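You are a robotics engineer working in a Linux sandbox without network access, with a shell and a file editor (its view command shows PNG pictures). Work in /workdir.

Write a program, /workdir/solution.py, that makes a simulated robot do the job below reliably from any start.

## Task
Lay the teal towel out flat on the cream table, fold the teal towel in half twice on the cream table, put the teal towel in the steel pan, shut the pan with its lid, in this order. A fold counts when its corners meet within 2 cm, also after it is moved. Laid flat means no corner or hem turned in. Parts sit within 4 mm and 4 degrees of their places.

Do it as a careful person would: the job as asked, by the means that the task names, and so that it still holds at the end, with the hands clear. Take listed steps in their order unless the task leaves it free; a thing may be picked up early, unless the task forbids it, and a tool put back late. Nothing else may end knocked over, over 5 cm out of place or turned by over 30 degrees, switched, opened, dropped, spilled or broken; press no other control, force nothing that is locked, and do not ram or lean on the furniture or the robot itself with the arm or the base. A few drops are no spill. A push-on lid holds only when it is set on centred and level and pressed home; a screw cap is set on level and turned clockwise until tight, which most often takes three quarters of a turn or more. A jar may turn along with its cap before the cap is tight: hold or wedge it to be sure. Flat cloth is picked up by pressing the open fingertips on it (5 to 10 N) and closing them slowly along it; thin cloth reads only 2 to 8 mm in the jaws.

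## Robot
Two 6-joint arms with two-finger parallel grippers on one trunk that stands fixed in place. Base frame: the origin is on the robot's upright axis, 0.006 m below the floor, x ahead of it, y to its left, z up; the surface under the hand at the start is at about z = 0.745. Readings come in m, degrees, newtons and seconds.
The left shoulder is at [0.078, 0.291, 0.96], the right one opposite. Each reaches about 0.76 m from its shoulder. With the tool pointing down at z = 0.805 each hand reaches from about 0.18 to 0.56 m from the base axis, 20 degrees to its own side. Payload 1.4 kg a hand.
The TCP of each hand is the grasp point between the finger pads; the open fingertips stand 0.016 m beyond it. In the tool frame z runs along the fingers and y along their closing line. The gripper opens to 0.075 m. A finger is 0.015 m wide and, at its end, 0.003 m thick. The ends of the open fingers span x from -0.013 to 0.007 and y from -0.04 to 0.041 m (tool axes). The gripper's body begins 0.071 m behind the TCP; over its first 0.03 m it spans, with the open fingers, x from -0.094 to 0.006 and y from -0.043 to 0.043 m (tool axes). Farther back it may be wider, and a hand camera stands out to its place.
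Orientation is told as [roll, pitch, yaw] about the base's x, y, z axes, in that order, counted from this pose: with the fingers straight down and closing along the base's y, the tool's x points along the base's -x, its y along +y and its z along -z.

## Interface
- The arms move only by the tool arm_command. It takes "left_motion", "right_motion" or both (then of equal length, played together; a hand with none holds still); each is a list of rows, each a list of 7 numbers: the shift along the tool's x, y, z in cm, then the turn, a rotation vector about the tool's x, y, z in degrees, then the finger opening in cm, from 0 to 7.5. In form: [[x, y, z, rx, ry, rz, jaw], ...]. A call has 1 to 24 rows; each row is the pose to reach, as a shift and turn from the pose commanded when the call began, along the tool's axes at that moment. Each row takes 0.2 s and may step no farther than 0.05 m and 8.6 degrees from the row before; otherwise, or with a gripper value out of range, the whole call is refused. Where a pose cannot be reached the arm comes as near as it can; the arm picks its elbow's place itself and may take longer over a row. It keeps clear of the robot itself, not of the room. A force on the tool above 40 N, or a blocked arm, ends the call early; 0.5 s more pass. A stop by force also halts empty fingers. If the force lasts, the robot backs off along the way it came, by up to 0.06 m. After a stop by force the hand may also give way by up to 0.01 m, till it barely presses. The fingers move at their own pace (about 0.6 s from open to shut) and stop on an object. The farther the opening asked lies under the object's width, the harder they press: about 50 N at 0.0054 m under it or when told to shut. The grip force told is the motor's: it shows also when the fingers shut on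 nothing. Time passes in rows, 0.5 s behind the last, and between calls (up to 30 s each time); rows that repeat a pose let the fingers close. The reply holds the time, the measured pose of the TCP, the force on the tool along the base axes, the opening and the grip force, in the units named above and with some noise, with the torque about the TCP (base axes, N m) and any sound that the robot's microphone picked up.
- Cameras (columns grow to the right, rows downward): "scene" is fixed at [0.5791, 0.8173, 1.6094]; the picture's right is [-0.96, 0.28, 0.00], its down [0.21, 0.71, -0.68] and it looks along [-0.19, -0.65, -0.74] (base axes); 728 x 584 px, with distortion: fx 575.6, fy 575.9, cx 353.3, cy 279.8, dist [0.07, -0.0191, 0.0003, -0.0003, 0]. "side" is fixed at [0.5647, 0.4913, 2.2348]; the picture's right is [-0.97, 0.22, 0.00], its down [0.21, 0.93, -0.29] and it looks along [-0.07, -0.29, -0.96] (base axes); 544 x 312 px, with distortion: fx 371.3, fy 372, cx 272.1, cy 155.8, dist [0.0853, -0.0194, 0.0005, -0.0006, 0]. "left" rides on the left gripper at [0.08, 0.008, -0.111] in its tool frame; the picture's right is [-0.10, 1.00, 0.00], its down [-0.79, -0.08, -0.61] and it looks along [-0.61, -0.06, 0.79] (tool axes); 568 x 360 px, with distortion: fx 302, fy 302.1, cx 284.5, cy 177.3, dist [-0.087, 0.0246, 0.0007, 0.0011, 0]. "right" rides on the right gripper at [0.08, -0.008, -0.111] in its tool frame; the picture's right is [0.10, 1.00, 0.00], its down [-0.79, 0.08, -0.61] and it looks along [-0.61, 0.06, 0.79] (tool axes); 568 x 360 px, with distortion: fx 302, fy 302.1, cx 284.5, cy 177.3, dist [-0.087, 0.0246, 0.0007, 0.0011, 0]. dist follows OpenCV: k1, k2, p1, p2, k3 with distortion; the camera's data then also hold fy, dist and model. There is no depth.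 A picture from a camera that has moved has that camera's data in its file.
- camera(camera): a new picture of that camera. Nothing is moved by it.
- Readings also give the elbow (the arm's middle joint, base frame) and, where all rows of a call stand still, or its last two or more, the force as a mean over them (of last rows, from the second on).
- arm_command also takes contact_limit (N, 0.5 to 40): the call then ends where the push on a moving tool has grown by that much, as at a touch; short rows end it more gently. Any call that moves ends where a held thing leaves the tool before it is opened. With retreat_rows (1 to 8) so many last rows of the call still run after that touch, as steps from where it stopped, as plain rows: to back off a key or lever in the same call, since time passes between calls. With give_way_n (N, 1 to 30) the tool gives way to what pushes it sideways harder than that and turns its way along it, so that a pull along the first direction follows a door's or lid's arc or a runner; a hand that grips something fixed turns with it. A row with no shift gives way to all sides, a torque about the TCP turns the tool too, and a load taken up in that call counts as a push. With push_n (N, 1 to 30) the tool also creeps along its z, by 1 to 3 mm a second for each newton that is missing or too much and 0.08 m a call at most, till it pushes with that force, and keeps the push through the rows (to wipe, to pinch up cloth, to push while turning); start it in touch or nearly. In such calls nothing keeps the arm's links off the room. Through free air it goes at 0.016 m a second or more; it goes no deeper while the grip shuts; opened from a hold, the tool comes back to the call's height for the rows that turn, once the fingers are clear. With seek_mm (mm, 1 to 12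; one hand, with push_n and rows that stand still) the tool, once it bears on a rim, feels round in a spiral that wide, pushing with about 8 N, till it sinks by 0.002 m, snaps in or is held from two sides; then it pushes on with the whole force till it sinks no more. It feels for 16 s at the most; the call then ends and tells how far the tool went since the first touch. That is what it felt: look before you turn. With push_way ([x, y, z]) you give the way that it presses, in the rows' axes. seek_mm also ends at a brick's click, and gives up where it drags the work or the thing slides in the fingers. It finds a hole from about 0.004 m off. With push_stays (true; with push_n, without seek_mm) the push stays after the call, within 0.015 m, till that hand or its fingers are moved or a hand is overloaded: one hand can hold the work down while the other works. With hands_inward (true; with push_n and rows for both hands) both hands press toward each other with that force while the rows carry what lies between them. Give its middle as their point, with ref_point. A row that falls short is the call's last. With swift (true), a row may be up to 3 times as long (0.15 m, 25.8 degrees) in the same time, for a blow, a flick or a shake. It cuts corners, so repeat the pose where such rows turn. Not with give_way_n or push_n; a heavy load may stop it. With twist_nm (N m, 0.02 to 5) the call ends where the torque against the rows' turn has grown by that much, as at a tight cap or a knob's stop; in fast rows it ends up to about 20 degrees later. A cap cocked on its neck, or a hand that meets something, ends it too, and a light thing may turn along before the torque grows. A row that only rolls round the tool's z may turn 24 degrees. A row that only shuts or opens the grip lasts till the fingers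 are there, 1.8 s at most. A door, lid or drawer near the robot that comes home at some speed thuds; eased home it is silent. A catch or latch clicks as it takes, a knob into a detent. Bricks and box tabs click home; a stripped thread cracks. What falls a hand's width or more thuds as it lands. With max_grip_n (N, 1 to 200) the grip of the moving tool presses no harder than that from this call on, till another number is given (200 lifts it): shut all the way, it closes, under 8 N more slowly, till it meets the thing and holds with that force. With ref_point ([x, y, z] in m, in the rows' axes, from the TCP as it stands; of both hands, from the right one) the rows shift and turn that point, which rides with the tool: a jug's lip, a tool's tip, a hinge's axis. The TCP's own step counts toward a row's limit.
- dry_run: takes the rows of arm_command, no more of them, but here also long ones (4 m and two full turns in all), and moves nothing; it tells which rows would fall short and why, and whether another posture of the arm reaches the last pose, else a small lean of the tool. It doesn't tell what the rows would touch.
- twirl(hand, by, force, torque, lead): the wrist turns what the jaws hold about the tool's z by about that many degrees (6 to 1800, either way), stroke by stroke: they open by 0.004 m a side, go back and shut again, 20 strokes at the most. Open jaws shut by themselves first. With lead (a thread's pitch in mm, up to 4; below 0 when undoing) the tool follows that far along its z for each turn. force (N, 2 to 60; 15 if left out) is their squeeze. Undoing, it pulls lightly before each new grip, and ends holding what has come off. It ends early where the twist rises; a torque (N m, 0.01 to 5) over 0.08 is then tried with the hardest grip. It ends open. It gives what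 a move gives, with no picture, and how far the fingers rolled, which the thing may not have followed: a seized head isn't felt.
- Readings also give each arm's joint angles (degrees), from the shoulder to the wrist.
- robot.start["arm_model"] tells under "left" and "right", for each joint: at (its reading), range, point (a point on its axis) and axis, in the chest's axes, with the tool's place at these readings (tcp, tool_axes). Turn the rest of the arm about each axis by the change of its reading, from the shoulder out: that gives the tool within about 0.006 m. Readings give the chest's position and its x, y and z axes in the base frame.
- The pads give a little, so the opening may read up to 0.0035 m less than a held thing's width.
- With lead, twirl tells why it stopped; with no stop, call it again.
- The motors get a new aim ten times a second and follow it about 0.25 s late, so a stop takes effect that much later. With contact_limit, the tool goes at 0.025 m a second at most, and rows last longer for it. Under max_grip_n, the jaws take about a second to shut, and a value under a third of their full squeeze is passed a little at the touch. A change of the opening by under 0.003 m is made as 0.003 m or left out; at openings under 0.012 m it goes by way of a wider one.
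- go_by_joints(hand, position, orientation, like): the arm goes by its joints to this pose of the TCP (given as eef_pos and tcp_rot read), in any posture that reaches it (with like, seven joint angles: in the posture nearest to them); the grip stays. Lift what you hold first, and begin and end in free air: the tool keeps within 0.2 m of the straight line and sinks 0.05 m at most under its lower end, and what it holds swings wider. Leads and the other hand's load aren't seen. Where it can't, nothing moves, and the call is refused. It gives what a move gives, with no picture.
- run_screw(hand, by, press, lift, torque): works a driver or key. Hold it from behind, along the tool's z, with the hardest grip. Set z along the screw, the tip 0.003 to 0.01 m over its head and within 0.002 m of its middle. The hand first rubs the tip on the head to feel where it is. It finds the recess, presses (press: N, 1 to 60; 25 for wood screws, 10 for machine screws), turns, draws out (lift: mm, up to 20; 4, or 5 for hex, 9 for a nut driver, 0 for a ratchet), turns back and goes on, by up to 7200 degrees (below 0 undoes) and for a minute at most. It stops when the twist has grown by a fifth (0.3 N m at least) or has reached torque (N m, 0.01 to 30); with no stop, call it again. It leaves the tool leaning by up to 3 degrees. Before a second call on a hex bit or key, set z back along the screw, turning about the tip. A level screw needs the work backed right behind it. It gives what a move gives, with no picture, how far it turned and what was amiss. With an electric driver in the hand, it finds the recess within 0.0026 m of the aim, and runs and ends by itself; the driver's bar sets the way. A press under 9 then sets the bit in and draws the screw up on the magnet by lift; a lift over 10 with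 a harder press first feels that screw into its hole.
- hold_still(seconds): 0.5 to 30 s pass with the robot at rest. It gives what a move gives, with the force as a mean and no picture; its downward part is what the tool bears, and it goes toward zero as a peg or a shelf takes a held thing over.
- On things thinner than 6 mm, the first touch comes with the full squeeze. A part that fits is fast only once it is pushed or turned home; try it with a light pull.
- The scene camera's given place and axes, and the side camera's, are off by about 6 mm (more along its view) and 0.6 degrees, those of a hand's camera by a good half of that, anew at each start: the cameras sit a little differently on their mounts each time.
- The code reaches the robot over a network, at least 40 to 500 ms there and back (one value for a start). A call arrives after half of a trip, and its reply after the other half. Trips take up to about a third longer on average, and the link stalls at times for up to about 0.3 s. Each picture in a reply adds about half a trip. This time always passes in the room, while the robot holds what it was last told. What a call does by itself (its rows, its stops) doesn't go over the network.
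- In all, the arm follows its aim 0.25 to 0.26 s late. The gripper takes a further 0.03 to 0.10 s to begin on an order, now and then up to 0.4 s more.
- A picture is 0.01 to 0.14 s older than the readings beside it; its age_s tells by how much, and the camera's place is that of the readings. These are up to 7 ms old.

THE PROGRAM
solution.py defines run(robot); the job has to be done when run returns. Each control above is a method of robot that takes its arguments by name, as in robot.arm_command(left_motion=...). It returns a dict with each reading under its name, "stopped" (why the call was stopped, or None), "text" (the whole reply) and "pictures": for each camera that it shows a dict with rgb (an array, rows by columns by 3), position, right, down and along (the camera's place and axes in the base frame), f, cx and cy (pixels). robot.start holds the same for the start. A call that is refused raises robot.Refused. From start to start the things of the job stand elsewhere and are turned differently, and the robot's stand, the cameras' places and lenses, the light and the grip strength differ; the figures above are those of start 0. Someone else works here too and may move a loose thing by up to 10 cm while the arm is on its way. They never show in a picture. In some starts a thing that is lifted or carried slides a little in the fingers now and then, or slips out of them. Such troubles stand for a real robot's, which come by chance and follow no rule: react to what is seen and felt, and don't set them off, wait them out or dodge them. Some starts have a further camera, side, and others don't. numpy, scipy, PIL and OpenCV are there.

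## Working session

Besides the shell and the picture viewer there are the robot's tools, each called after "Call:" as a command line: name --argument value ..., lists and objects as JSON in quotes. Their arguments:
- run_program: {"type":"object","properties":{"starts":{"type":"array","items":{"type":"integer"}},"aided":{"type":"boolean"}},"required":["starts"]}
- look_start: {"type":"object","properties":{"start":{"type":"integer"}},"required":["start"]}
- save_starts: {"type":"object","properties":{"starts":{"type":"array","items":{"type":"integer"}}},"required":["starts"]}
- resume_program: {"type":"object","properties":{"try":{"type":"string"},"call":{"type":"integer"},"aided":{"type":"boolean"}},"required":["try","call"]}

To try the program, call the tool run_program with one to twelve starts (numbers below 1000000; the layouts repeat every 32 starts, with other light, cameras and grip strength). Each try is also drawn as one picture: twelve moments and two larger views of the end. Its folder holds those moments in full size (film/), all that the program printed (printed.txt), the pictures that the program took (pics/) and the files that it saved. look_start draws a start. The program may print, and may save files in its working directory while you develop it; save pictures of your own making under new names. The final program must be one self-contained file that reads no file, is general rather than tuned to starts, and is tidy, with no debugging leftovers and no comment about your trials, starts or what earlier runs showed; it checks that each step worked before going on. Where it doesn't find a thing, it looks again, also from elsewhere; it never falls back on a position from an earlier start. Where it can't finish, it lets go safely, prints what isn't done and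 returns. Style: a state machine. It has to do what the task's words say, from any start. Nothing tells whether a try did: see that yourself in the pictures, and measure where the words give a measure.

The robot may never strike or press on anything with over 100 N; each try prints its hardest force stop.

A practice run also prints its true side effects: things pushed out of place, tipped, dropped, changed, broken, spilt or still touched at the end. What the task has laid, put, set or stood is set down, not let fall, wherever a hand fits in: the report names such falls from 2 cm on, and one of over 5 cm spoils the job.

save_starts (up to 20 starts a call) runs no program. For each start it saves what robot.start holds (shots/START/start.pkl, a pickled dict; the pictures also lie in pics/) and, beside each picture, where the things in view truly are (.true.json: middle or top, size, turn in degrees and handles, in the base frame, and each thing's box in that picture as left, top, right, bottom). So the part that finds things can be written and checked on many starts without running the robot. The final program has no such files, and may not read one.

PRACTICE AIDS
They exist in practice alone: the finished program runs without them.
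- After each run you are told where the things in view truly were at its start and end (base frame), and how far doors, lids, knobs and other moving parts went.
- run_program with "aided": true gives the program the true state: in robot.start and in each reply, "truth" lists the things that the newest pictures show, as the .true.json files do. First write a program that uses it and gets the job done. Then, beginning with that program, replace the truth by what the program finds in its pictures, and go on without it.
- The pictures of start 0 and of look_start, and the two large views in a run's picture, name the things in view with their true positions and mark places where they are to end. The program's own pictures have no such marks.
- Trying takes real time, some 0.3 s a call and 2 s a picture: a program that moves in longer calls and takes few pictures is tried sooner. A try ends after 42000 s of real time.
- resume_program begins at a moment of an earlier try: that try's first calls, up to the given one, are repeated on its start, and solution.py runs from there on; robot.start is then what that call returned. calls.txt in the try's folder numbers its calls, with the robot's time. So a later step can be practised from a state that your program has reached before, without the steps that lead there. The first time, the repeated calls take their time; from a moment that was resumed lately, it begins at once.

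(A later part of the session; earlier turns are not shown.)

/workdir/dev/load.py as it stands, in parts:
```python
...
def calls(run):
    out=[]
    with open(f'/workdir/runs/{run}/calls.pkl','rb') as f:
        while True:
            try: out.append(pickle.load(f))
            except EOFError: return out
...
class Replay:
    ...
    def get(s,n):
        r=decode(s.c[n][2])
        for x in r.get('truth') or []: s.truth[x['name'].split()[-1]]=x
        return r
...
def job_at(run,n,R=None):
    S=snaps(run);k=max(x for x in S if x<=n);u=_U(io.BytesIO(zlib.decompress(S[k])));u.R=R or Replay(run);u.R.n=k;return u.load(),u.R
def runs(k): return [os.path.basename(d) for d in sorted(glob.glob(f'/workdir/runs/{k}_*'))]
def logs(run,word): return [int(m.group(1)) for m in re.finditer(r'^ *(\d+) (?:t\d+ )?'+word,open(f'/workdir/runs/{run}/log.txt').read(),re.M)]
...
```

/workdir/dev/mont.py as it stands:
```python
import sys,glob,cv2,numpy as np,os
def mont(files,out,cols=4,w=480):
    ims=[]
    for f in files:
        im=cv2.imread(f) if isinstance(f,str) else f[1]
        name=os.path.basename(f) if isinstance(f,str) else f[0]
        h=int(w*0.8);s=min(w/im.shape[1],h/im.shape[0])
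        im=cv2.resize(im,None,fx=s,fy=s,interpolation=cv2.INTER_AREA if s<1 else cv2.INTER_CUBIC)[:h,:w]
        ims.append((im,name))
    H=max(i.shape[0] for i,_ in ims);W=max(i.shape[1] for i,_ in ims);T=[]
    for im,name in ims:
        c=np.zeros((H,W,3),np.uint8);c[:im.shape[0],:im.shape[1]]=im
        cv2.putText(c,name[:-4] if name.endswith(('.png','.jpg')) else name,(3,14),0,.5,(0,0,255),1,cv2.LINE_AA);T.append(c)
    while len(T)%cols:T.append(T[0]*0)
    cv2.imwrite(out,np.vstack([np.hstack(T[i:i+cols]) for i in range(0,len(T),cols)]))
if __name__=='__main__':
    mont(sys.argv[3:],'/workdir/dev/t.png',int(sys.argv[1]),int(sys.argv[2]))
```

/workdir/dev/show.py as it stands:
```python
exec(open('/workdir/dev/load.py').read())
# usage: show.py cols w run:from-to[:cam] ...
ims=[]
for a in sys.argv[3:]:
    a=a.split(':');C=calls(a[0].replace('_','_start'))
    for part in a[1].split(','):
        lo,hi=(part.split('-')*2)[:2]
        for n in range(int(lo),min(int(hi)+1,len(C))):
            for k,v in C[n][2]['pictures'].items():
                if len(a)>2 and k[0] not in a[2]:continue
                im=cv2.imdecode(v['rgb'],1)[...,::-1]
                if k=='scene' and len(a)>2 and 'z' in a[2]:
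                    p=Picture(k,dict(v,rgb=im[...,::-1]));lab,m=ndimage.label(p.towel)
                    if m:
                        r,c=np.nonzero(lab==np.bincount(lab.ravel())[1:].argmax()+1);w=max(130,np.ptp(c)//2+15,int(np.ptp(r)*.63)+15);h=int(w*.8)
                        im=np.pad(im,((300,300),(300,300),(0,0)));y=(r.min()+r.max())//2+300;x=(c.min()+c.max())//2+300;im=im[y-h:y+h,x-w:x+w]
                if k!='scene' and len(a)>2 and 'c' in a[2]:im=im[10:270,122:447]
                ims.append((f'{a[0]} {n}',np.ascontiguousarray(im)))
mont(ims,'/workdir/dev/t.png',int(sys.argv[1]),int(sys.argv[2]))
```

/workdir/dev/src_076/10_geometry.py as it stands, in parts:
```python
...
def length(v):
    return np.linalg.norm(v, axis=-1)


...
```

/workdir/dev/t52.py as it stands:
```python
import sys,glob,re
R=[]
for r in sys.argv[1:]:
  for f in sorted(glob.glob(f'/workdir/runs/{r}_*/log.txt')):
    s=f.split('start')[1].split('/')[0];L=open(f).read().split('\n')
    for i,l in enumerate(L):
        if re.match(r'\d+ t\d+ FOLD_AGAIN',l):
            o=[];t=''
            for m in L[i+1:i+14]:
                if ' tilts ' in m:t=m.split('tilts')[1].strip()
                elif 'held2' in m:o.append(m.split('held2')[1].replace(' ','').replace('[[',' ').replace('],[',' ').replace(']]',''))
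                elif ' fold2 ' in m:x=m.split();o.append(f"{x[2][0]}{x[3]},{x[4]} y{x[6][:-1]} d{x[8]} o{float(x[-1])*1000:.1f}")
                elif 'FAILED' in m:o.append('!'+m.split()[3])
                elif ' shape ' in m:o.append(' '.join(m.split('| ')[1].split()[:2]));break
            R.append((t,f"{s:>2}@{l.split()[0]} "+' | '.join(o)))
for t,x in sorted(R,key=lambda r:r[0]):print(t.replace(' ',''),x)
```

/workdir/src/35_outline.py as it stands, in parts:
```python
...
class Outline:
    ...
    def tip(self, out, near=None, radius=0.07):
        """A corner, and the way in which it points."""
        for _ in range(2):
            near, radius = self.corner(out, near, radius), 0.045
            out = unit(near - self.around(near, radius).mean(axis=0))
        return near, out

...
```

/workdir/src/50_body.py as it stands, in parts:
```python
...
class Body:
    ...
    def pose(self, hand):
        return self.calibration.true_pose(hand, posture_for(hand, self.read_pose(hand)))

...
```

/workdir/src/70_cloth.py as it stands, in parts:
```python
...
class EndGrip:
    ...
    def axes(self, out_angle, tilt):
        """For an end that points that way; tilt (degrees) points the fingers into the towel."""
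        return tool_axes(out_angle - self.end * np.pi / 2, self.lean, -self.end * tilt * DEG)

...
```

```bash
cd /workdir; python3 dev/brief.py 079; tail -qn1 runs/079_*/log.txt | tr '\n' ' '
```

```text
1: cal cs cs I(0.28) G t t S.51 flap L@153.39 I(1.0) F1@170 I([-6,0,6][7,1,6]) F2@206<2,10>o13.6 !227:take_end I([-6,0,6][6,4,6]) F2@239<2,6>o6.7 !260:take_end I([-6,0,6][7,5,4]) F2@272<1,2>o6.9 !293:take_end cs I([-3,1,6][-2,14,3]) G t t S.42 h t S.54 flap L@455.38 I(1.0) sm I(1.0) F1@481 I([7,-1,5][6,0,5]) F2@518<1,6>o3.9d12<2,12> I(12) cf<9/12><11> stow@559o13.6(20) cp(20)<19/20> I(20) G t t S.48 flap L@698.32 !701:lay_out cs I(0.4) G t t S.49 flap L@813.36 I(0.96) sm I(0.98) F1@838 I([3,2,9][1,-15,11]) F2@875<1,7>o3.9d15<1,61> !904:pair_middle cs I([2,-10,11][8,-18,8]) G t t S.43 h t S.50 flap L@1068.36 I(0.98) sm I(1.0) F1@1093 I([3,2,6][-3,-14,16]) F2@1130<2,5>o3.9d18<2,65> !1159:pair_middle cs I([10,1,13][-10,15,8]) G t
3: cal cs cs I(0.24) G t t S.46 flap L@151.40 I(0.99) F1@171 I([-6,-7,7][10,-4,7]) F2@210<2,9>o4.0d15<4,1> I(19) cf<8/19><11> stow@251o13.5(17) cp(17)<14/17><4> fetch_lid fetch_lid shut_pan@302 check_lid [2, 1, 42] 0.0 tilt 0 GAP 18
4: cal cs !42:guide cs cs I(0.28) G t t S.49 flap L@183.35 I(0.93) hem L@239.37 I(0.99) sm I(1.0) F1@264 I([-1,-1,11][2,4,7]) F2@303<2,2>o4.4d11<2,4> I(25) cf<64/25> I(25) G t t S.51 flap L@446.37 I(0.91) sm I(1.0) F1@472 I([7,6,1][6,-1,5]) F2@508<2,6>o13.3 !529:take_end I([7,6,1][8,-3,3]) F2@541<5,9>o5.9 !562:take_end I([7,6,1][8,-3,5]) F2@574<1,8>o5.9 !595:take_end cs I([7,6,1][6,-2,5]) G t S.50 flap L@677.37 I(1.0) F1@693 I([-8,-3,6][-11,0,5]) F2@729<9,0>o4.1d13<6,1> I(17) cf<2/17><8> stow@769o9.6(31) cp(31) I(31) G t t S.48 flap L@923.38 I(1.0) F1@940
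5: cal cs cs I(0.26) G t t S.48 flap L@148.39 I(1.0) F1@165 I([3,-2,5][-2,2,5]) F2@200<1,1>o4.2d15<1,3> I(24) cf<5/24><9> stow@240o12.2(34) cp(34) I(34) G t t S.43 h t S.47 flap L@423.37 I(0.86) sm I(0.9) hem L@489.39 I(0.99) sm I(1.0) F1@516 I([-5,-1,12][-6,-2,6]) F2@552<3,1>o13.4 !572:take_end I([6,-2,15][-6,-2,6]) F2@584<1,5>o5.4d27 !607:fold_again I([1,3,8][-6,-1,6]) F2@619<2,1>o5.8 !639:take_end cs I([3,2,7][-6,-2,6]) G t S.50 flap L@731.36 I(1.0) F1@746 I([6,-1,8][-3,-3,5]) F2@781<1,8>o4.2d10 !804:fold_again cs I([8,0,12][-3,-2,5]) G t S.50 flap L@896.38 I(0.98) sm I(0.99) hem L@962.37 I(0.98) sm I(1.0) F1@988 I([7,-3,7][-5,-3,10]) F2@1024<1,10>o4.2d12<2,3>
7: cal cs !42:guide cs !60:grasp cs cs I(0.29) G t t S.40 h t S.46 flap L@226.38 I(1.0) F1@242 I([5,-1,11][0,1,6]) F2@277<2,6>o4.3d13<2,0> I(16) cf !314:corner I(16) cf !325:corner I(16) cf !336:corner cs I(16) G t t S.51 flap L@448.36 I(0.96) hem L@504.38 I(1.0) F1@520 I([5,2,14][9,0,7]) F2@558<2,5>o4.3d12<1,9> I(14) cf !595:corner cs I(14) G t t S.44 h t S.42 h t S.41 h t S.38 cs I([-45,39,32][17,21,4]) G t t S.48 flap L@930.37 I(0.54) G t t S.52 flap L@1065.39 I(1.0) F1@1082 I([4,2,6][8,0,5]) F2@1117<5,0>o4.3d14<0,4> I(17) cf<18/17> I(17) G t t
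10: cal cs cs I(0.25) G t t S.51 flap L@153.38 I(0.98) F1@170 I([-12,-4,3][3,-3,5]) F2@206<3,4>o4.0d9 !229:fold_again I([-11,-2,4][3,-2,5]) F2@241<4,4>o4.0d13<9,2> I(23) cf<11/23><12> stow@280o12.2(25) cp(25)<18/25> I(25) G t S.52 flap L@392.36 I(0.9) sm I(1.0) F1@417 I([3,1,5][6,-4,5]) F2@454<4,3>o4.0d10 !477:fold_again I([5,2,5][6,-3,5]) F2@489<1,4>o4.0d13<1,6> I(16) cf<7/16><13> stow@528o8.6(17) cp(17)<17/17><14> fetch_lid fetch_lid shut_pan@580 check_lid [0, -1, 42] 0.0 tilt 0 GAP 17
11: cal cs cs I(0.26) G t t S.47 flap L@148.44 !158:lay_out cs I(0.33) G t t S.45 h t S.51 flap L@326.37 I(0.84) hem L@366.36 I(1.0) sm I(1.0) hem L@417.39 I(1.0) hem L@460 !461:guide cs I(0.54) G t S.44 h t S.45 h t S.48 flap L@612.37 I(1.0) sm I(1.0) F1@638 I([-12,-1,14][4,1,5]) F2@674<11,3>o3.9d10 !697:fold_again I([-7,0,15][5,2,6]) F2@709<5,11>o4.0d12<1,7> I(32) cf<32/32> I(32) G t t S.46 flap L@864.42 I(0.88) sm I(0.93) hem L@921.38 I(1.0) hem L@990 !991:guide cs I(0.39) G t t S.53 flap L@1104.40 I(1.0) F1@1122 I([1,5,6][6,3,5]) F2@1158<4,4>o3.9d11<1,5> I(17) cf<13/17><3> stow@1199o12.9(19)
15: cal cs !43:guide cs cs I(0.27) G t S.44 h t S.51 flap L@175.38 I(1.0) sm I(1.0) F1@202 I([-16,-2,5][9,-5,6]) F2@238<10,9>o4.1d11<11,7> I(16) cf<6/16><4> stow@277o9.5(17) cp(17)<7/17><3> fetch_lid fetch_lid shut_pan@327 check_lid [-1, -1, 42] 0.0 tilt 0 GAP 18
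17: cal cs cs I(0.26) G t t S.48 flap L@165.33 I(0.98) sm I(1.0) F1@188 I([-3,0,6][3,0,6]) F2@224<2,3>o4.0d10<2,0> I(14) cf<2/14><8> stow@265o12.7 !283:guide I([-5,23,8][-48,-3,3]) G !297:grab cs I([-5,23,8][-48,-3,3]) G !313:grab cs I([-5,23,8][-48,-3,3]) G !329:grab cs I([-5,23,8][-48,-3,3]) G !345:grab cs I([-5,23,8][-48,-3,3]) G !362:grab cs I([-5,23,8][-48,-3,3]) G !379:grab cs I([-5,23,8][-48,-3,3]) G !395:grab cs I([-5,23,8][-48,-3,3]) G !411:grab cs I([-5,23,8][-48,-3,3]) G !428:grab cs I([-5,23,8][-48,-3,3]) G !444:grab cs I([-5,23,8][-48,-3,3]) G !460:grab cs I([-5,23,8][-48,-3,3]) G !477:grab cs I([-5,23,8][-48,-3,3]) G !493:grab cs I([-5,23,8][-48,-3,3]) G !509:grab cs I([-5,23,8][-48,-3,3]) G !525:grab cs I([-5,23,8][-48,-3,3]) G !541:grab cs I([-5,23,8][-48,-3,3]) G !557:grab cs I([-5,23,8][-48,-3,3]) G !574:grab cs I([-5,23,8][-48,-3,3]) G !590:grab cs I([-5,23,8][-48,-3,3]) G !606:grab cs I([-5,23,8][-48,-3,3]) G !622:grab cs I([-5,23,8][-48,-3,3]) G !641:grab cs I([-5,23,8][-48,-3,3]) G !660:grab cs I([-5,23,8][-48,-3,3]) G !676:grab cs I([-5,23,8][-48,-3,3]) G !692:grab cs I([-5,23,8][-48,-3,3]) G !708:grab cs I([-5,23,8][-48,-3,3]) G !725:grab cs I([-5,23,8][-48,-3,3]) G !742:grab cs I([-5,23,8][-48,-3,3]) G !758:grab cs I([-5,23,8][-48,-3,3]) G !774:grab cs I([-5,23,8][-48,-3,3]) G !790:grab cs I([-5,23,8][-48,-3,3]) G !806:grab cs I([-5,23,8][-48,-3,3]) G !822:grab cs I([-5,23,8][-48,-3,3]) G !838:grab cs I([-5,23,8][-48,-3,3]) G !854:grab cs I([-5,23,8][-48,-3,3]) G !870:grab cs I([-5,23,8][-48,-3,3]) G !886:grab cs I([-5,23,8][-48,-3,3]) G !903:grab cs I([-5,23,8][-48,-3,3]) G !919:grab cs I([-5,23,8][-48,-3,3]) G !935:grab cs I([-5,23,8][-48,-3,3]) G !951:grab cs I([-5,23,8][-48,-3,3]) G !967:grab cs I([-5,23,8][-48,-3,3]) G !983:grab cs I([-5,23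,8][-48,-3,3]) G !999:grab cs I([-5,23,8][-48,-3,3]) G !1015:grab cs I([-5,23,8][-48,-3,3]) G !1032:grab cs I([-5,23,8][-48,-3,3]) G !1048:grab cs I([-5,23,8][-48,-3,3]) G !1064:grab cs I([-5,23,8][-48,-3,3])
19: cal cs cs I(0.26) G t t S.51 flap L@153.38 I(0.98) sm I(1.0) F1@180 I([7,-1,5][-2,0,5]) F2@217<1,0>o4.0d12<1,10> I(14) cf<2/14><10> stow@257o10.5(26) cp(26) I(26) G t t t S.42 h t S.44 h t S.45 cs I(0.34) G t S.51 flap L@563.37 I(1.0) F1@579 I([-3,1,5][1,-1,5]) G t t S.50 flap L@716.38 I(0.99) F1@732 I([4,-2,8][7,-3,5]) F2@768<6,4>o3.7d18<2,8> I(0.34) G t t !849:guide cs I(0.33) G t t S.36 h t t !968:guide cs I(0.38) G t S.52 flap L@1067.37 I(0.98) sm
20: cal cs cs I(0.26) G t t !102:guide cs I(0.31) G t t !164:guide cs I(0.35) G t t S.50 flap L@304.37 I(0.94) sm I(0.97) hem L@355.37 I(1.0) F1@373 I([5,-1,5][10,1,3]) F2@411<2,5>o4.0d13<1,11> I(14) cf<7/14><11> stow@452o11.2(29) cp(29)<11/29><14> fetch_lid fetch_lid shut_pan@502 check_lid [-1, 1, 42] 0.0 tilt 0 GAP 29
22: cal cs cs I(0.27) G t t S.51 flap L@153.39 I(0.99) sm I(1.0) F1@182 I([7,4,5][-7,4,6]) F2@217<7,1>o4.0d15<10,12> I(16) cf<16/16><1> stow@257o12.2(11) cp(11)<16/11><2> fetch_lid fetch_lid shut_pan@308 !323:grasp free_lid fetch_lid shut_pan@333 check_lid [1, -2, 42] 0.0 tilt 0 GAP 11
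real 3768 cpu 47 real 1735 cpu 32 real 3745 cpu 43 real 1009 cpu 24 real 1851 cpu 112 real 3860 cpu 41 real 1852 cpu 29 real 1035 cpu 23 real 1046 cpu 23 real 3472 cpu 38 real 3634 cpu 43 real 3971 cpu 43 
```

```bash
cd /workdir; for s in 1 3 4 5 7 10 11 15 17 19 20 22; do echo "== $s"; grep -E " stack .*true| stow | up o| laid | felt | inpan" runs/079_start$s/log.txt | sed 's/^ *//; s/, /,/g; s/\],\[/ /g; s/\[\[//; s/\]\]//' | awk '{printf "%s%s", ($2=="stack"&&p!="inpan")?"\n":" | ", $0; p=$2} END{print ""}'; done | grep -v '^$'; python3 dev/t52.py 079
```

```text
== 1
557 stack 9 true 12 -5,0 5,0 0,10 -8,0 | 562 stow 12.0 5.0 20 25 | 573 up o13.6 GAP 22 -2,10,14 8,6,18 3,-9,45 -9,-8,66 | 580 laid o40.0 GAP 20 -1,1,5 7,6,9 -2,-12,15 -4,4,29 | 586 inpan [-11,14] -10 63 | 588 stack 19 true 20 -4,2 4,-2 -8,14 -6,-2
== 3
249 stack 8 true 19 3,-3 -3,3 -2,8 -12,-7 | 254 stow 12.0 0.0 20 -95 | 267 up o13.5 GAP 18 6,6,14 1,2,21 2,-3,30 -9,-6,59 | 275 laid o39.5 GAP 17 4,6,6 0,0,10 0,-10,13 -4,4,27 | 281 inpan [-17,7] -9 165 | 283 stack 14 true 17 3,-3 -3,3 -4,13 -5,-1 | 371 felt 0.0085 [1,-2,42] 0 t0
== 4
342 stack 64 true 25 -1,1 1,-1 -2,22 -10,-1
767 stack 2 true 17 3,-1 -3,1 2,10 10,-4 | 772 stow 12.0 0.0 10 27 | 785 up o9.6 GAP 27 -3,3,13 -6,8,22 -4,2,34 12,-13,62 | 793 laid o39.6 GAP 31 -14,0,5 -7,-4,10 5,-8,16 16,11,6 | 799 inpan [-17,10] -14 117
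== 5
238 stack 5 true 24 -2,-1 2,0 14,-1 17,-15 | 243 stow 0.0 0.0 20 -84 | 256 up o12.2 GAP 33 -13,9,17 -7,6,22 10,-13,59 10,-3,60 | 263 laid o40.3 GAP 34 -11,-8,7 -8,-11,12 9,2,19 11,17,22 | 269 inpan [-11,32] -6 125
== 7
1157 stack 18 true 17 -2,-1 2,1 4,5 -9,-6
== 10
278 stack 11 true 23 5,-2 -5,2 11,0 8,-16 | 283 stow 6.0 0.0 20 -48 | 294 up o12.2 GAP 22 -1,8,15 -8,5,25 5,-1,38 4,-13,58 | 302 laid o39.6 GAP 25 2,-3,8 -12,-6,15 5,-3,22 5,12,27 | 308 inpan [-8,6] -4 0 | 310 stack 18 true 25 7,-1 -7,1 11,-1 11,-16
526 stack 7 true 16 -3,-2 3,2 3,13 -4,-2 | 531 stow 6.0 0.0 20 -48 | 543 up o8.6 GAP 18 -1,10,11 5,5,28 1,-8,52 -5,-8,58 | 551 laid o40.3 GAP 17 -9,5,8 4,-1,8 2,-9,19 3,6,22 | 557 inpan [-12,5] 3 0 | 559 stack 17 true 17 -6,-3 6,3 5,11 6,-4 | 654 felt 0.0085 [1,-1,42] 0 t0
== 11
747 stack 32 true 32 -3,1 3,-1 -11,15 4,-14
1197 stack 13 true 17 -3,2 3,-2 3,6 3,-11 | 1202 stow 0.0 0.0 20 -140 | 1214 up o12.9 GAP 13 -6,6,14 2,3,19 3,-3,31 0,-5,58 | 1222 laid o39.9 GAP 19 -4,0,6 3,3,11 -3,-10,10 4,7,23
== 15
275 stack 6 true 16 8,-2 -8,2 0,12 -5,1 | 280 stow 6.0 0.0 20 -63 | 292 up o9.5 GAP 21 6,5,10 -6,6,20 4,3,27 -4,-13,62 | 299 laid o39.5 GAP 17 -4,2,5 -9,-1,10 7,-4,13 7,4,21 | 305 inpan [-5,4] -3 0 | 307 stack 7 true 17 3,-1 -3,1 14,5 14,-3 | 393 felt 0.008 [0,1,42] 0 t0
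== 17
263 stack 2 true 14 1,0 -1,0 12,6 9,-5 | 268 stow 6.0 0.0 20 -43 | 281 up o12.7 GAP 14 -3,6,15 -5,3,20 8,-2,32 0,-7,63
== 19
255 stack 2 true 14 -4,-1 4,1 3,10 2,-4 | 260 stow 12.0 0.0 20 -107 | 272 up o10.5 GAP 24 -5,9,14 0,3,26 3,2,30 1,-14,58 | 280 laid o39.7 GAP 26 -15,6,6 -2,-5,7 6,-8,17 10,7,20 | 286 inpan [-25,-30] -9 253
== 20
450 stack 7 true 14 -5,0 5,0 -3,7 -8,-6 | 455 stow 12.0 30.0 30 1 | 467 up o11.2 GAP 23 0,6,12 9,4,22 2,-2,33 -11,-8,61 | 475 laid o40.0 GAP 29 3,20,8 7,-4,8 -2,-9,12 -8,-6,27 | 481 inpan [14,3] 0 0 | 483 stack 11 true 29 -2,-12 2,12 -7,17 -13,14 | 571 felt 0.0084 [-1,1,42] 0 t0
== 22
255 stack 16 true 16 -3,2 3,-2 1,5 8,-9 | 260 stow 12.0 15.0 30 -32 | 272 up o12.2 GAP 23 -3,11,19 3,9,19 -2,-12,59 1,-6,63 | 280 laid o39.9 GAP 11 1,5,10 1,-2,14 -3,-5,18 2,2,39 | 286 inpan [-1,10] 3 0 | 288 stack 16 true 11 0,-4 0,4 -4,6 1,-1 | 400 felt 0.0084 [-2,1,42] 0 t0
  1@206 !take_end:1535 | gaps [-6,
  1@239 !take_end:1535 | gaps [-6,
  1@272 !take_end:1535 | gaps [-3,
  1@518 o3.9 34,-10,6 42,-7,13 | l0,-30 y119 d12 o3.9 | o3.9 35,-4,8 44,8,11 | GAP 12
  1@875 o3.9 34,-5,7 40,-1,13 | l0,-30 y116 d15 o3.9 | !pair_middle:1931 | gaps [2,
  1@1130 o3.9 37,-8,3 41,-2,12 | l0,-30 y108 d18 o3.9 | !pair_middle:1931 | gaps [10,
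 10@206 o4.0 40,3,-5 37,-11,7 | l0,-25 y69 d9 o4.0 | !fold_again:2213 | gaps [-11,
 10@241 o4.0 43,2,-3 37,-13,3 | l0,-25 y67 d13 o4.0 | o3.6 44,-5,1 40,-12,3 | GAP 23
 10@454 o4.0 36,-10,7 42,-7,11 | l0,-25 y69 d10 o4.0 | !fold_again:2213 | gaps [5,
 10@489 o4.0 34,-5,10 41,-2,18 | l0,-25 y77 d13 o4.0 | o4.0 35,-6,7 41,-2,13 | GAP 16
 11@674 o3.9 35,-25,-9 36,2,5 | l12,-20 y9 d10 o3.9 | !fold_again:2213 | gaps [-7,
 11@709 o4.0 34,-22,-10 35,0,11 | l12,-20 y9 d12 o4.0 | o3.4 41,-7,-16 34,-1,8 | GAP 32
 11@1158 o3.9 32,-11,-14 39,-9,-9 | l12,-20 y3 d11 o3.9 | o3.7 35,2,-19 37,16,-14 | GAP 17
 15@238 o4.1 37,-6,12 47,-1,16 | l0,-25 y78 d11 o4.1 | o4.2 37,-8,12 46,7,14 | GAP 16
 17@224 o4.0 32,-10,7 38,-7,12 | l0,-35 y124 d10 o4.0 | o4.0 36,3,2 41,10,10 | GAP 14
 19@217 o4.0 33,-20,-2 41,-2,15 | l0,-20 y93 d12 o4.0 | o4.3 17,-31,13 43,5,13 | GAP 14
 19@768 o3.7 32,-14,-2 42,2,19 | l0,-20 y91 d18 o3.7 | o2.8 127,-155,-80 42,0,17 | open 0.34
 20@411 o4.0 34,-8,6 40,-5,10 | l0,-30 y107 d13 o4.0 | o4.0 24,-19,7 40,5,10 | GAP 14
 22@217 o4.0 45,-20,2 41,6,14 | l0,-30 y96 d15 o4.0 | o4.3 47,-4,2 41,9,4 | GAP 16
  3@210 o4.0 34,-9,-1 46,-3,10 | l0,-30 y115 d15 o4.0 | o4.0 31,-11,6 43,8,8 | GAP 19
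  4@303 o4.4 32,-16,0 37,-13,11 | l0,-35 y105 d11 o4.4 | o3.7 25,-27,-3 40,2,12 | GAP 25
  4@508 !take_end:1535 | gaps [7,
  4@541 !take_end:1535 | gaps [7,
  4@574 !take_end:1535 | gaps [7,
  4@729 o4.1 35,-26,4 35,-12,5 | l0,-30 y93 d13 o4.1 | o3.7 42,4,-11 36,5,5 | GAP 17
  5@200 o4.2 39,-23,0 42,-4,18 | l0,-25 y74 d15 o4.2 | o3.8 46,-4,8 45,3,15 | GAP 24
  5@552 !take_end:1535 | gaps [6,
  5@584 o5.4 36,-3,15 33,0,34 | l0,-25 y65 d27 o5.4 | !fold_again:2213 | gaps [1,
  5@619 !take_end:1535 | gaps [3,
  5@781 o4.2 34,-8,-1 44,-2,7 | l0,-25 y74 d10 o4.2 | !fold_again:2213 | gaps [8,
  5@1024 o4.2 35,-10,3 44,-3,11 | l0,-25 y71 d12 o4.2 | o4.2 38,-3,4 43,9,10
  7@277 o4.3 32,-1,14 38,2,24 | l0,-15 y54 d13 o4.3 | o4.2 32,-3,13 37,0,23 | GAP 16
  7@558 o4.3 33,-6,6 41,3,10 | l0,-15 y53 d12 o4.3 | o4.1 25,-17,9 39,11,6 | GAP 14
  7@1117 o4.3 32,11,1 43,9,5 | r0,-15 y-54 d14 o4.3 | o4.3 32,5,3 44,-6,4 | GAP 17
```

```bash
cd /workdir; cat > dev/t64.py <<'E'
exec(open('/workdir/dev/load.py').read())
# stow: the four corners through the steps
for k in sys.argv[1:]:
 for run in runs(k):
    R=None
    for n in logs(run,'up o'):
        job,R=job_at(run,n,R);b=job.body;z=job.scene.table_z;n0=max(x for x in logs(run,'STOW') if x<n);n1=min([x for x in logs(run,'laid') if n<x<n+20],default=0)
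        if not n1: continue
        T=lambda i:next((np.array(x['own_corners']) for x in R.c[i][2].get('truth') or [] if 'towel' in x['name']),None)
        o=np.argsort(T(n0)[:,2]);out=[]
        for i in range(n-1,n1):
            r=R.c[i][2]
            if r.get('right_opening',1)>.02 or T(i) is None: continue
            b.readings=r;d=T(i)[o]-b.tip('right');out.append(f"o{r['right_opening']*1000:.1f} "+','.join('%d'%v for v in 1000*length(d)))
            if i==n-1: out[-1]+=' x '+','.join('%d'%v for v in -1000*d@b.pose('right').axes[:,0])
        print(run[9:],n,' | '.join(out))
E
python3 dev/t64.py 079; sed -n '/^265 /,/^297/p' runs/079_start17/log.txt | head -20 | cut -c1-200; python3 dev/show.py 5 320 079_17:281-296:rs 079_7:309-314:lr 079_1:895-904:r 079_20:475-485:r 079_4:336-342:lr
```

```text
1 573 o13.6 18,27,41,53 x 14,25,26,19 | o12.9 9,19,37,50 | o11.7 7,18,38,50 | o11.0 12,24,42,53
10 294 o12.2 6,6,22,44 x 4,-1,13,14 | o10.9 3,9,23,44 | o10.9 1,11,24,46 | o10.6 3,8,21,43 | o10.6 4,8,21,43
10 543 o8.6 9,15,38,42 x 4,12,11,5 | o8.3 6,13,39,45 | o8.3 4,15,41,47 | o8.3 6,13,40,44 | o8.3 8,13,40,44
11 1214 o12.9 17,25,31,48 x 16,24,25,22 | o12.6 11,19,27,46 | o12.4 14,22,31,51 | o11.9 13,20,28,49 | o11.9 12,20,29,49
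15 292 o9.5 27,14,25,52 x 24,12,22,19 | o9.0 20,8,20,51 | o8.9 20,9,21,53 | o8.5 22,8,21,51
19 272 o10.5 12,19,23,49 x 9,17,21,26 | o9.9 7,14,19,48 | o9.6 8,16,21,51 | o9.6 8,14,20,48 | o9.6 7,14,20,49
20 467 o11.2 15,23,25,47 x 11,22,18,12 | o9.3 8,19,23,47 | o9.3 8,20,24,48 | o9.0 11,21,22,47 | o9.0 12,21,23,47
22 272 o12.2 6,12,47,48 x 5,11,16,19 | o11.9 2,7,49,48 | o11.9 4,9,50,50 | o10.9 3,9,47,47 | o10.9 2,8,48,48
3 267 o13.5 29,25,31,44 x 26,23,27,22 | o12.3 24,20,26,43 | o12.0 24,20,26,44 | o11.6 28,20,26,43 | o11.6 27,19,25,44
4 785 o9.6 19,12,21,55 x 13,11,16,38 | o8.9 17,13,22,56 | o8.9 19,15,24,56 | o8.5 25,19,28,59 | o8.5 26,18,28,58
5 256 o12.2 14,15,55,48 x -5,0,18,17 | o11.8 8,13,56,50 | o11.5 6,13,57,53 | o11.5 3,6,51,48
265 t431 STOW 
     268 locate right True 0.88 moved 2 pan err [-4, 5, 1] -0.1
     268 stow 6.0 0.0 20 -43
     280 took 4 0.0127
     281 up o12.7 GAP 14 [[-3, 6, 15], [-5, 3, 20], [8, -2, 32], [0, -7, 63]]
   FAILED at 283 guide:1437 < carry_end:1428 < stow:2264
STOW: an arm was held up
283 t464 RECOVER [12.2]
291 t475 INSPECT 
     297 shape [358, -246] yaw -43 area 0.001 size [16, 71] w [7, 15] l [70, 69] ang [40, 37, 45, 44] rag 5 | gaps [-5, 23, 8] [-48, -3, 3] at [[448, -430, 14], [458, -263, 35]]
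297 t485 GRAB 
```

View /workdir/dev/t.png

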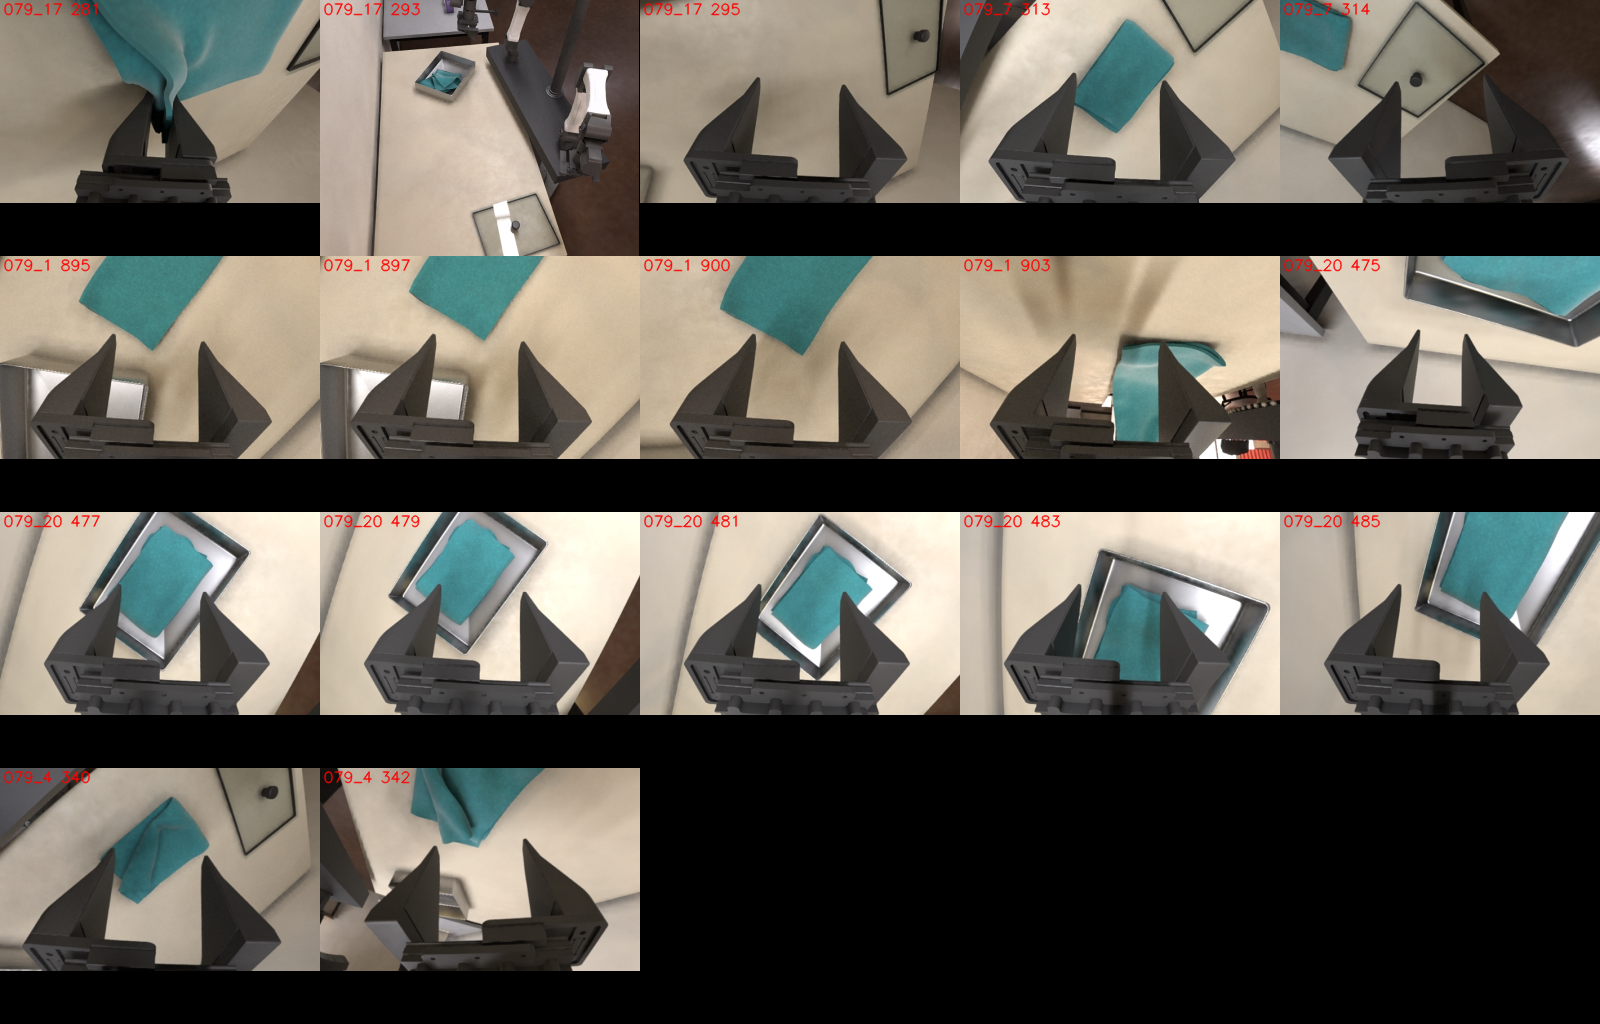

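```bash
cd /workdir; grep -h -B1 " inpan" runs/079_start{1,3,4,5,10,15,19,20,22}/log.txt | grep shape | cut -c1-150; python3 - <<'E'
exec(open('/workdir/dev/load.py').read())
C=calls('079_start17')
for n in range(282,291): print(n,C[n][0],C[n][2].get('right_eef_pos'),C[n][2].get('right_joint angles'),[l[:260] for l in C[n][2]['text'].split('\n') if 'reach' in l or 'stop' in l.lower()])
for r,n in (('079_start4',42),('079_start7',42),('079_start11',461),('079_start11',991),('079_start20',102),('079_start20',164)):
    c=calls(r)[n][2];print(r,n,c['left_opening'],c['right_opening'],c['left_joint angles'],c['right_joint angles'],[l[:200] for l in c['text'].split('\n') if 'reach' in l or 'stop' in l.lower()])
E
python3 dev/show.py 5 320 079_1:586,588:rc 079_3:281,283:rc 079_4:797,799:rc 079_5:267,269:rc 079_10:308,310,557,559:rc 079_15:305,307:rc 079_19:284,286:rc 079_20:481,483:rc 079_22:286,288:rc
```

```text
     586 shape [428, -321] yaw 34 area 0.032 size [162, 221] w [150, 137] l [194, 209] ang [99, 114, 109, 111] rag 14 | GAP 20 [[-1, 1, 5], [4, 9, 9],
     281 shape [457, -213] yaw -85 area 0.031 size [156, 223] w [144, 133] l [202, 209] ang [104, 107, 106, 107] rag 14 | GAP 17 [[6, -5, 6], [0, 1, 1
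     799 shape [410, -330] yaw 41 area 0.034 size [184, 238] w [177, 121] l [197, 222] ang [110, 57, 103, 126] rag 23 | GAP 31 [[-12, -6, 5], [9, 17, 
     269 shape [337, -370] yaw -78 area 0.034 size [158, 269] w [143, 98] l [264, 216] ang [105, 116, 36, 119] rag 35 | GAP 34 [[-9, 10, 7], [-12, 7, 
     308 shape [444, -369] yaw -44 area 0.032 size [153, 229] w [145, 139] l [205, 220] ang [104, 110, 107, 106] rag 10 | GAP 25 [[-1, -3, 8], [-13, 5
     557 shape [442, -364] yaw -51 area 0.031 size [151, 230] w [142, 123] l [198, 219] ang [118, 116, 113, 111] rag 12 | GAP 17 [[-2, 10, 8], [2, -3,
     305 shape [437, -357] yaw -59 area 0.033 size [155, 227] w [149, 136] l [207, 214] ang [106, 103, 115, 105] rag 10 | GAP 17 [[-1, 5, 5], [-6, 8, 
     286 shape [575, -305] yaw -98 area 0.033 size [160, 286] w [122, 120] l [212, 284] ang [29, 105, 122, 105] rag 35 | GAP 26 [[10, 12, 6], [-5, 3, 
     481 shape [578, -221] yaw 1 area 0.033 size [155, 227] w [143, 142] l [206, 209] ang [115, 118, 111, 118] rag 11 | GAP 29 [[3, 20, 8], [7, -4, 8]
     286 shape [545, -383] yaw -35 area 0.035 size [162, 227] w [149, 149] l [218, 208] ang [107, 109, 107, 118] rag 10 | GAP 11 [[4, 4, 10], [0, -2, 
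282 arm_command [0.4495, -0.0188, 1.082] [31.5, 34.1, 0.0, 39.7, 76.6, 88.6, 47.2] []
283 arm_command [0.4667, -0.3031, 1.1033] [-1.8, 22.6, 0.0, 49.2, 81.9, 93.0, 25.2] ['right hand out of reach, approached as far as the arm can: row 14 (row 14: joint 4 at its end (1 is at the shoulder); short by 0.011 m and 1.0 degrees)']
284 arm_command [0.4667, -0.3032, 1.1032] [-1.8, 22.6, 0.0, 49.2, 81.9, 93.0, 25.2] []
285 arm_command [0.4667, -0.3032, 1.1032] [-1.8, 22.6, 0.0, 49.2, 81.9, 93.0, 25.2] []
286 arm_command [0.4667, -0.3032, 1.1032] [-1.8, 22.6, 0.0, 49.2, 81.9, 93.0, 25.2] []
287 arm_command [0.4668, -0.3099, 1.1172] [-4.3, 22.0, 0.0, 47.5, 82.0, 88.9, 23.6] ['right hand out of reach, approached as far as the arm can: row 2 (row 2: joint 4 at its end (1 is at the shoulder); short by 0.02 m and 3.0 degrees)']
288 arm_command [0.467, -0.3104, 1.1214] [-4.4, 21.7, 0.0, 46.9, 82.0, 89.0, 24.1] []
289 arm_command [0.467, -0.3104, 1.1214] [-4.4, 21.7, 0.0, 46.9, 82.0, 89.0, 24.1] ['right hand out of reach, approached as far as the arm can: row 1 (row 1: joint 4 at its end (1 is at the shoulder); short by 0.004 m and 1.0 degrees)']
290 arm_command [0.2333, -0.3642, 1.0383] [-20.4, -15.5, 0.0, 103.6, 83.3, 89.4, -1.7] []
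079_start4 42 0.0 0.0751 [-27.6, 46.4, 0.0, 79.5, 51.3, 87.6, -6.4] [-37.4, -7.4, 0.0, 102.4, 80.8, 90.0, -0.1] ['stopped in row 10 (left hand): the held thing left the tool; the commanded pose is now the measured one']
079_start7 42 0.0 0.075 [-4.2, 40.8, 0.0, 88.7, 51.5, 89.8, 1.1] [-37.8, -8.3, 0.0, 103.3, 80.2, 91.3, 1.7] ['stopped in row 6 (left hand): the held thing left the tool; the commanded pose is now the measured one']
079_start11 461 0.0037 0.0039 [13.0, 62.5, 0.0, 48.8, 48.6, 90.6, 39.5] [16.5, 78.8, 0.0, 26.9, 82.3, 100.3, -102.8] ['right hand out of reach, approached as far as the arm can: row 5 (row 5: joint 4 at its end (1 is at the shoulder); short by 0.007 m and 3.0 degrees)', 'stops so far: 1']
079_start11 991 0.0037 0.0041 [18.7, 54.4, 0.0, 43.0, 75.8, 88.2, -17.8] [11.5, 63.5, 0.0, 30.5, 86.7, 92.1, 56.3] ['right hand out of reach, approached as far as the arm can: row 12 (row 12: joint 4 at its end (1 is at the shoulder); short by 0.01 m and 2.0 degrees)', 'stops so far: 1']
079_start20 102 0.075 0.004 [-15.1, -9.8, 0.0, 103.5, 77.9, 90.7, 1.1] [47.2, 33.2, 0.0, 16.0, 78.0, 88.1, 98.4] ["right hand out of reach, approached as far as the arm can: row 6 (row 6: the arm can't take that pose from this posture; short by 0.024 m and 4.0 degrees)"]
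079_start20 164 0.075 0.0037 [-15.5, -10.1, 0.0, 103.5, 78.1, 91.0, 1.4] [52.3, 35.8, 0.0, 15.1, 73.7, 90.8, 4.0] ["right hand out of reach, approached as far as the arm can: row 24 (row 24: the arm can't take that pose from this posture; short by 0.013 m and 2.0 degrees)"]
```

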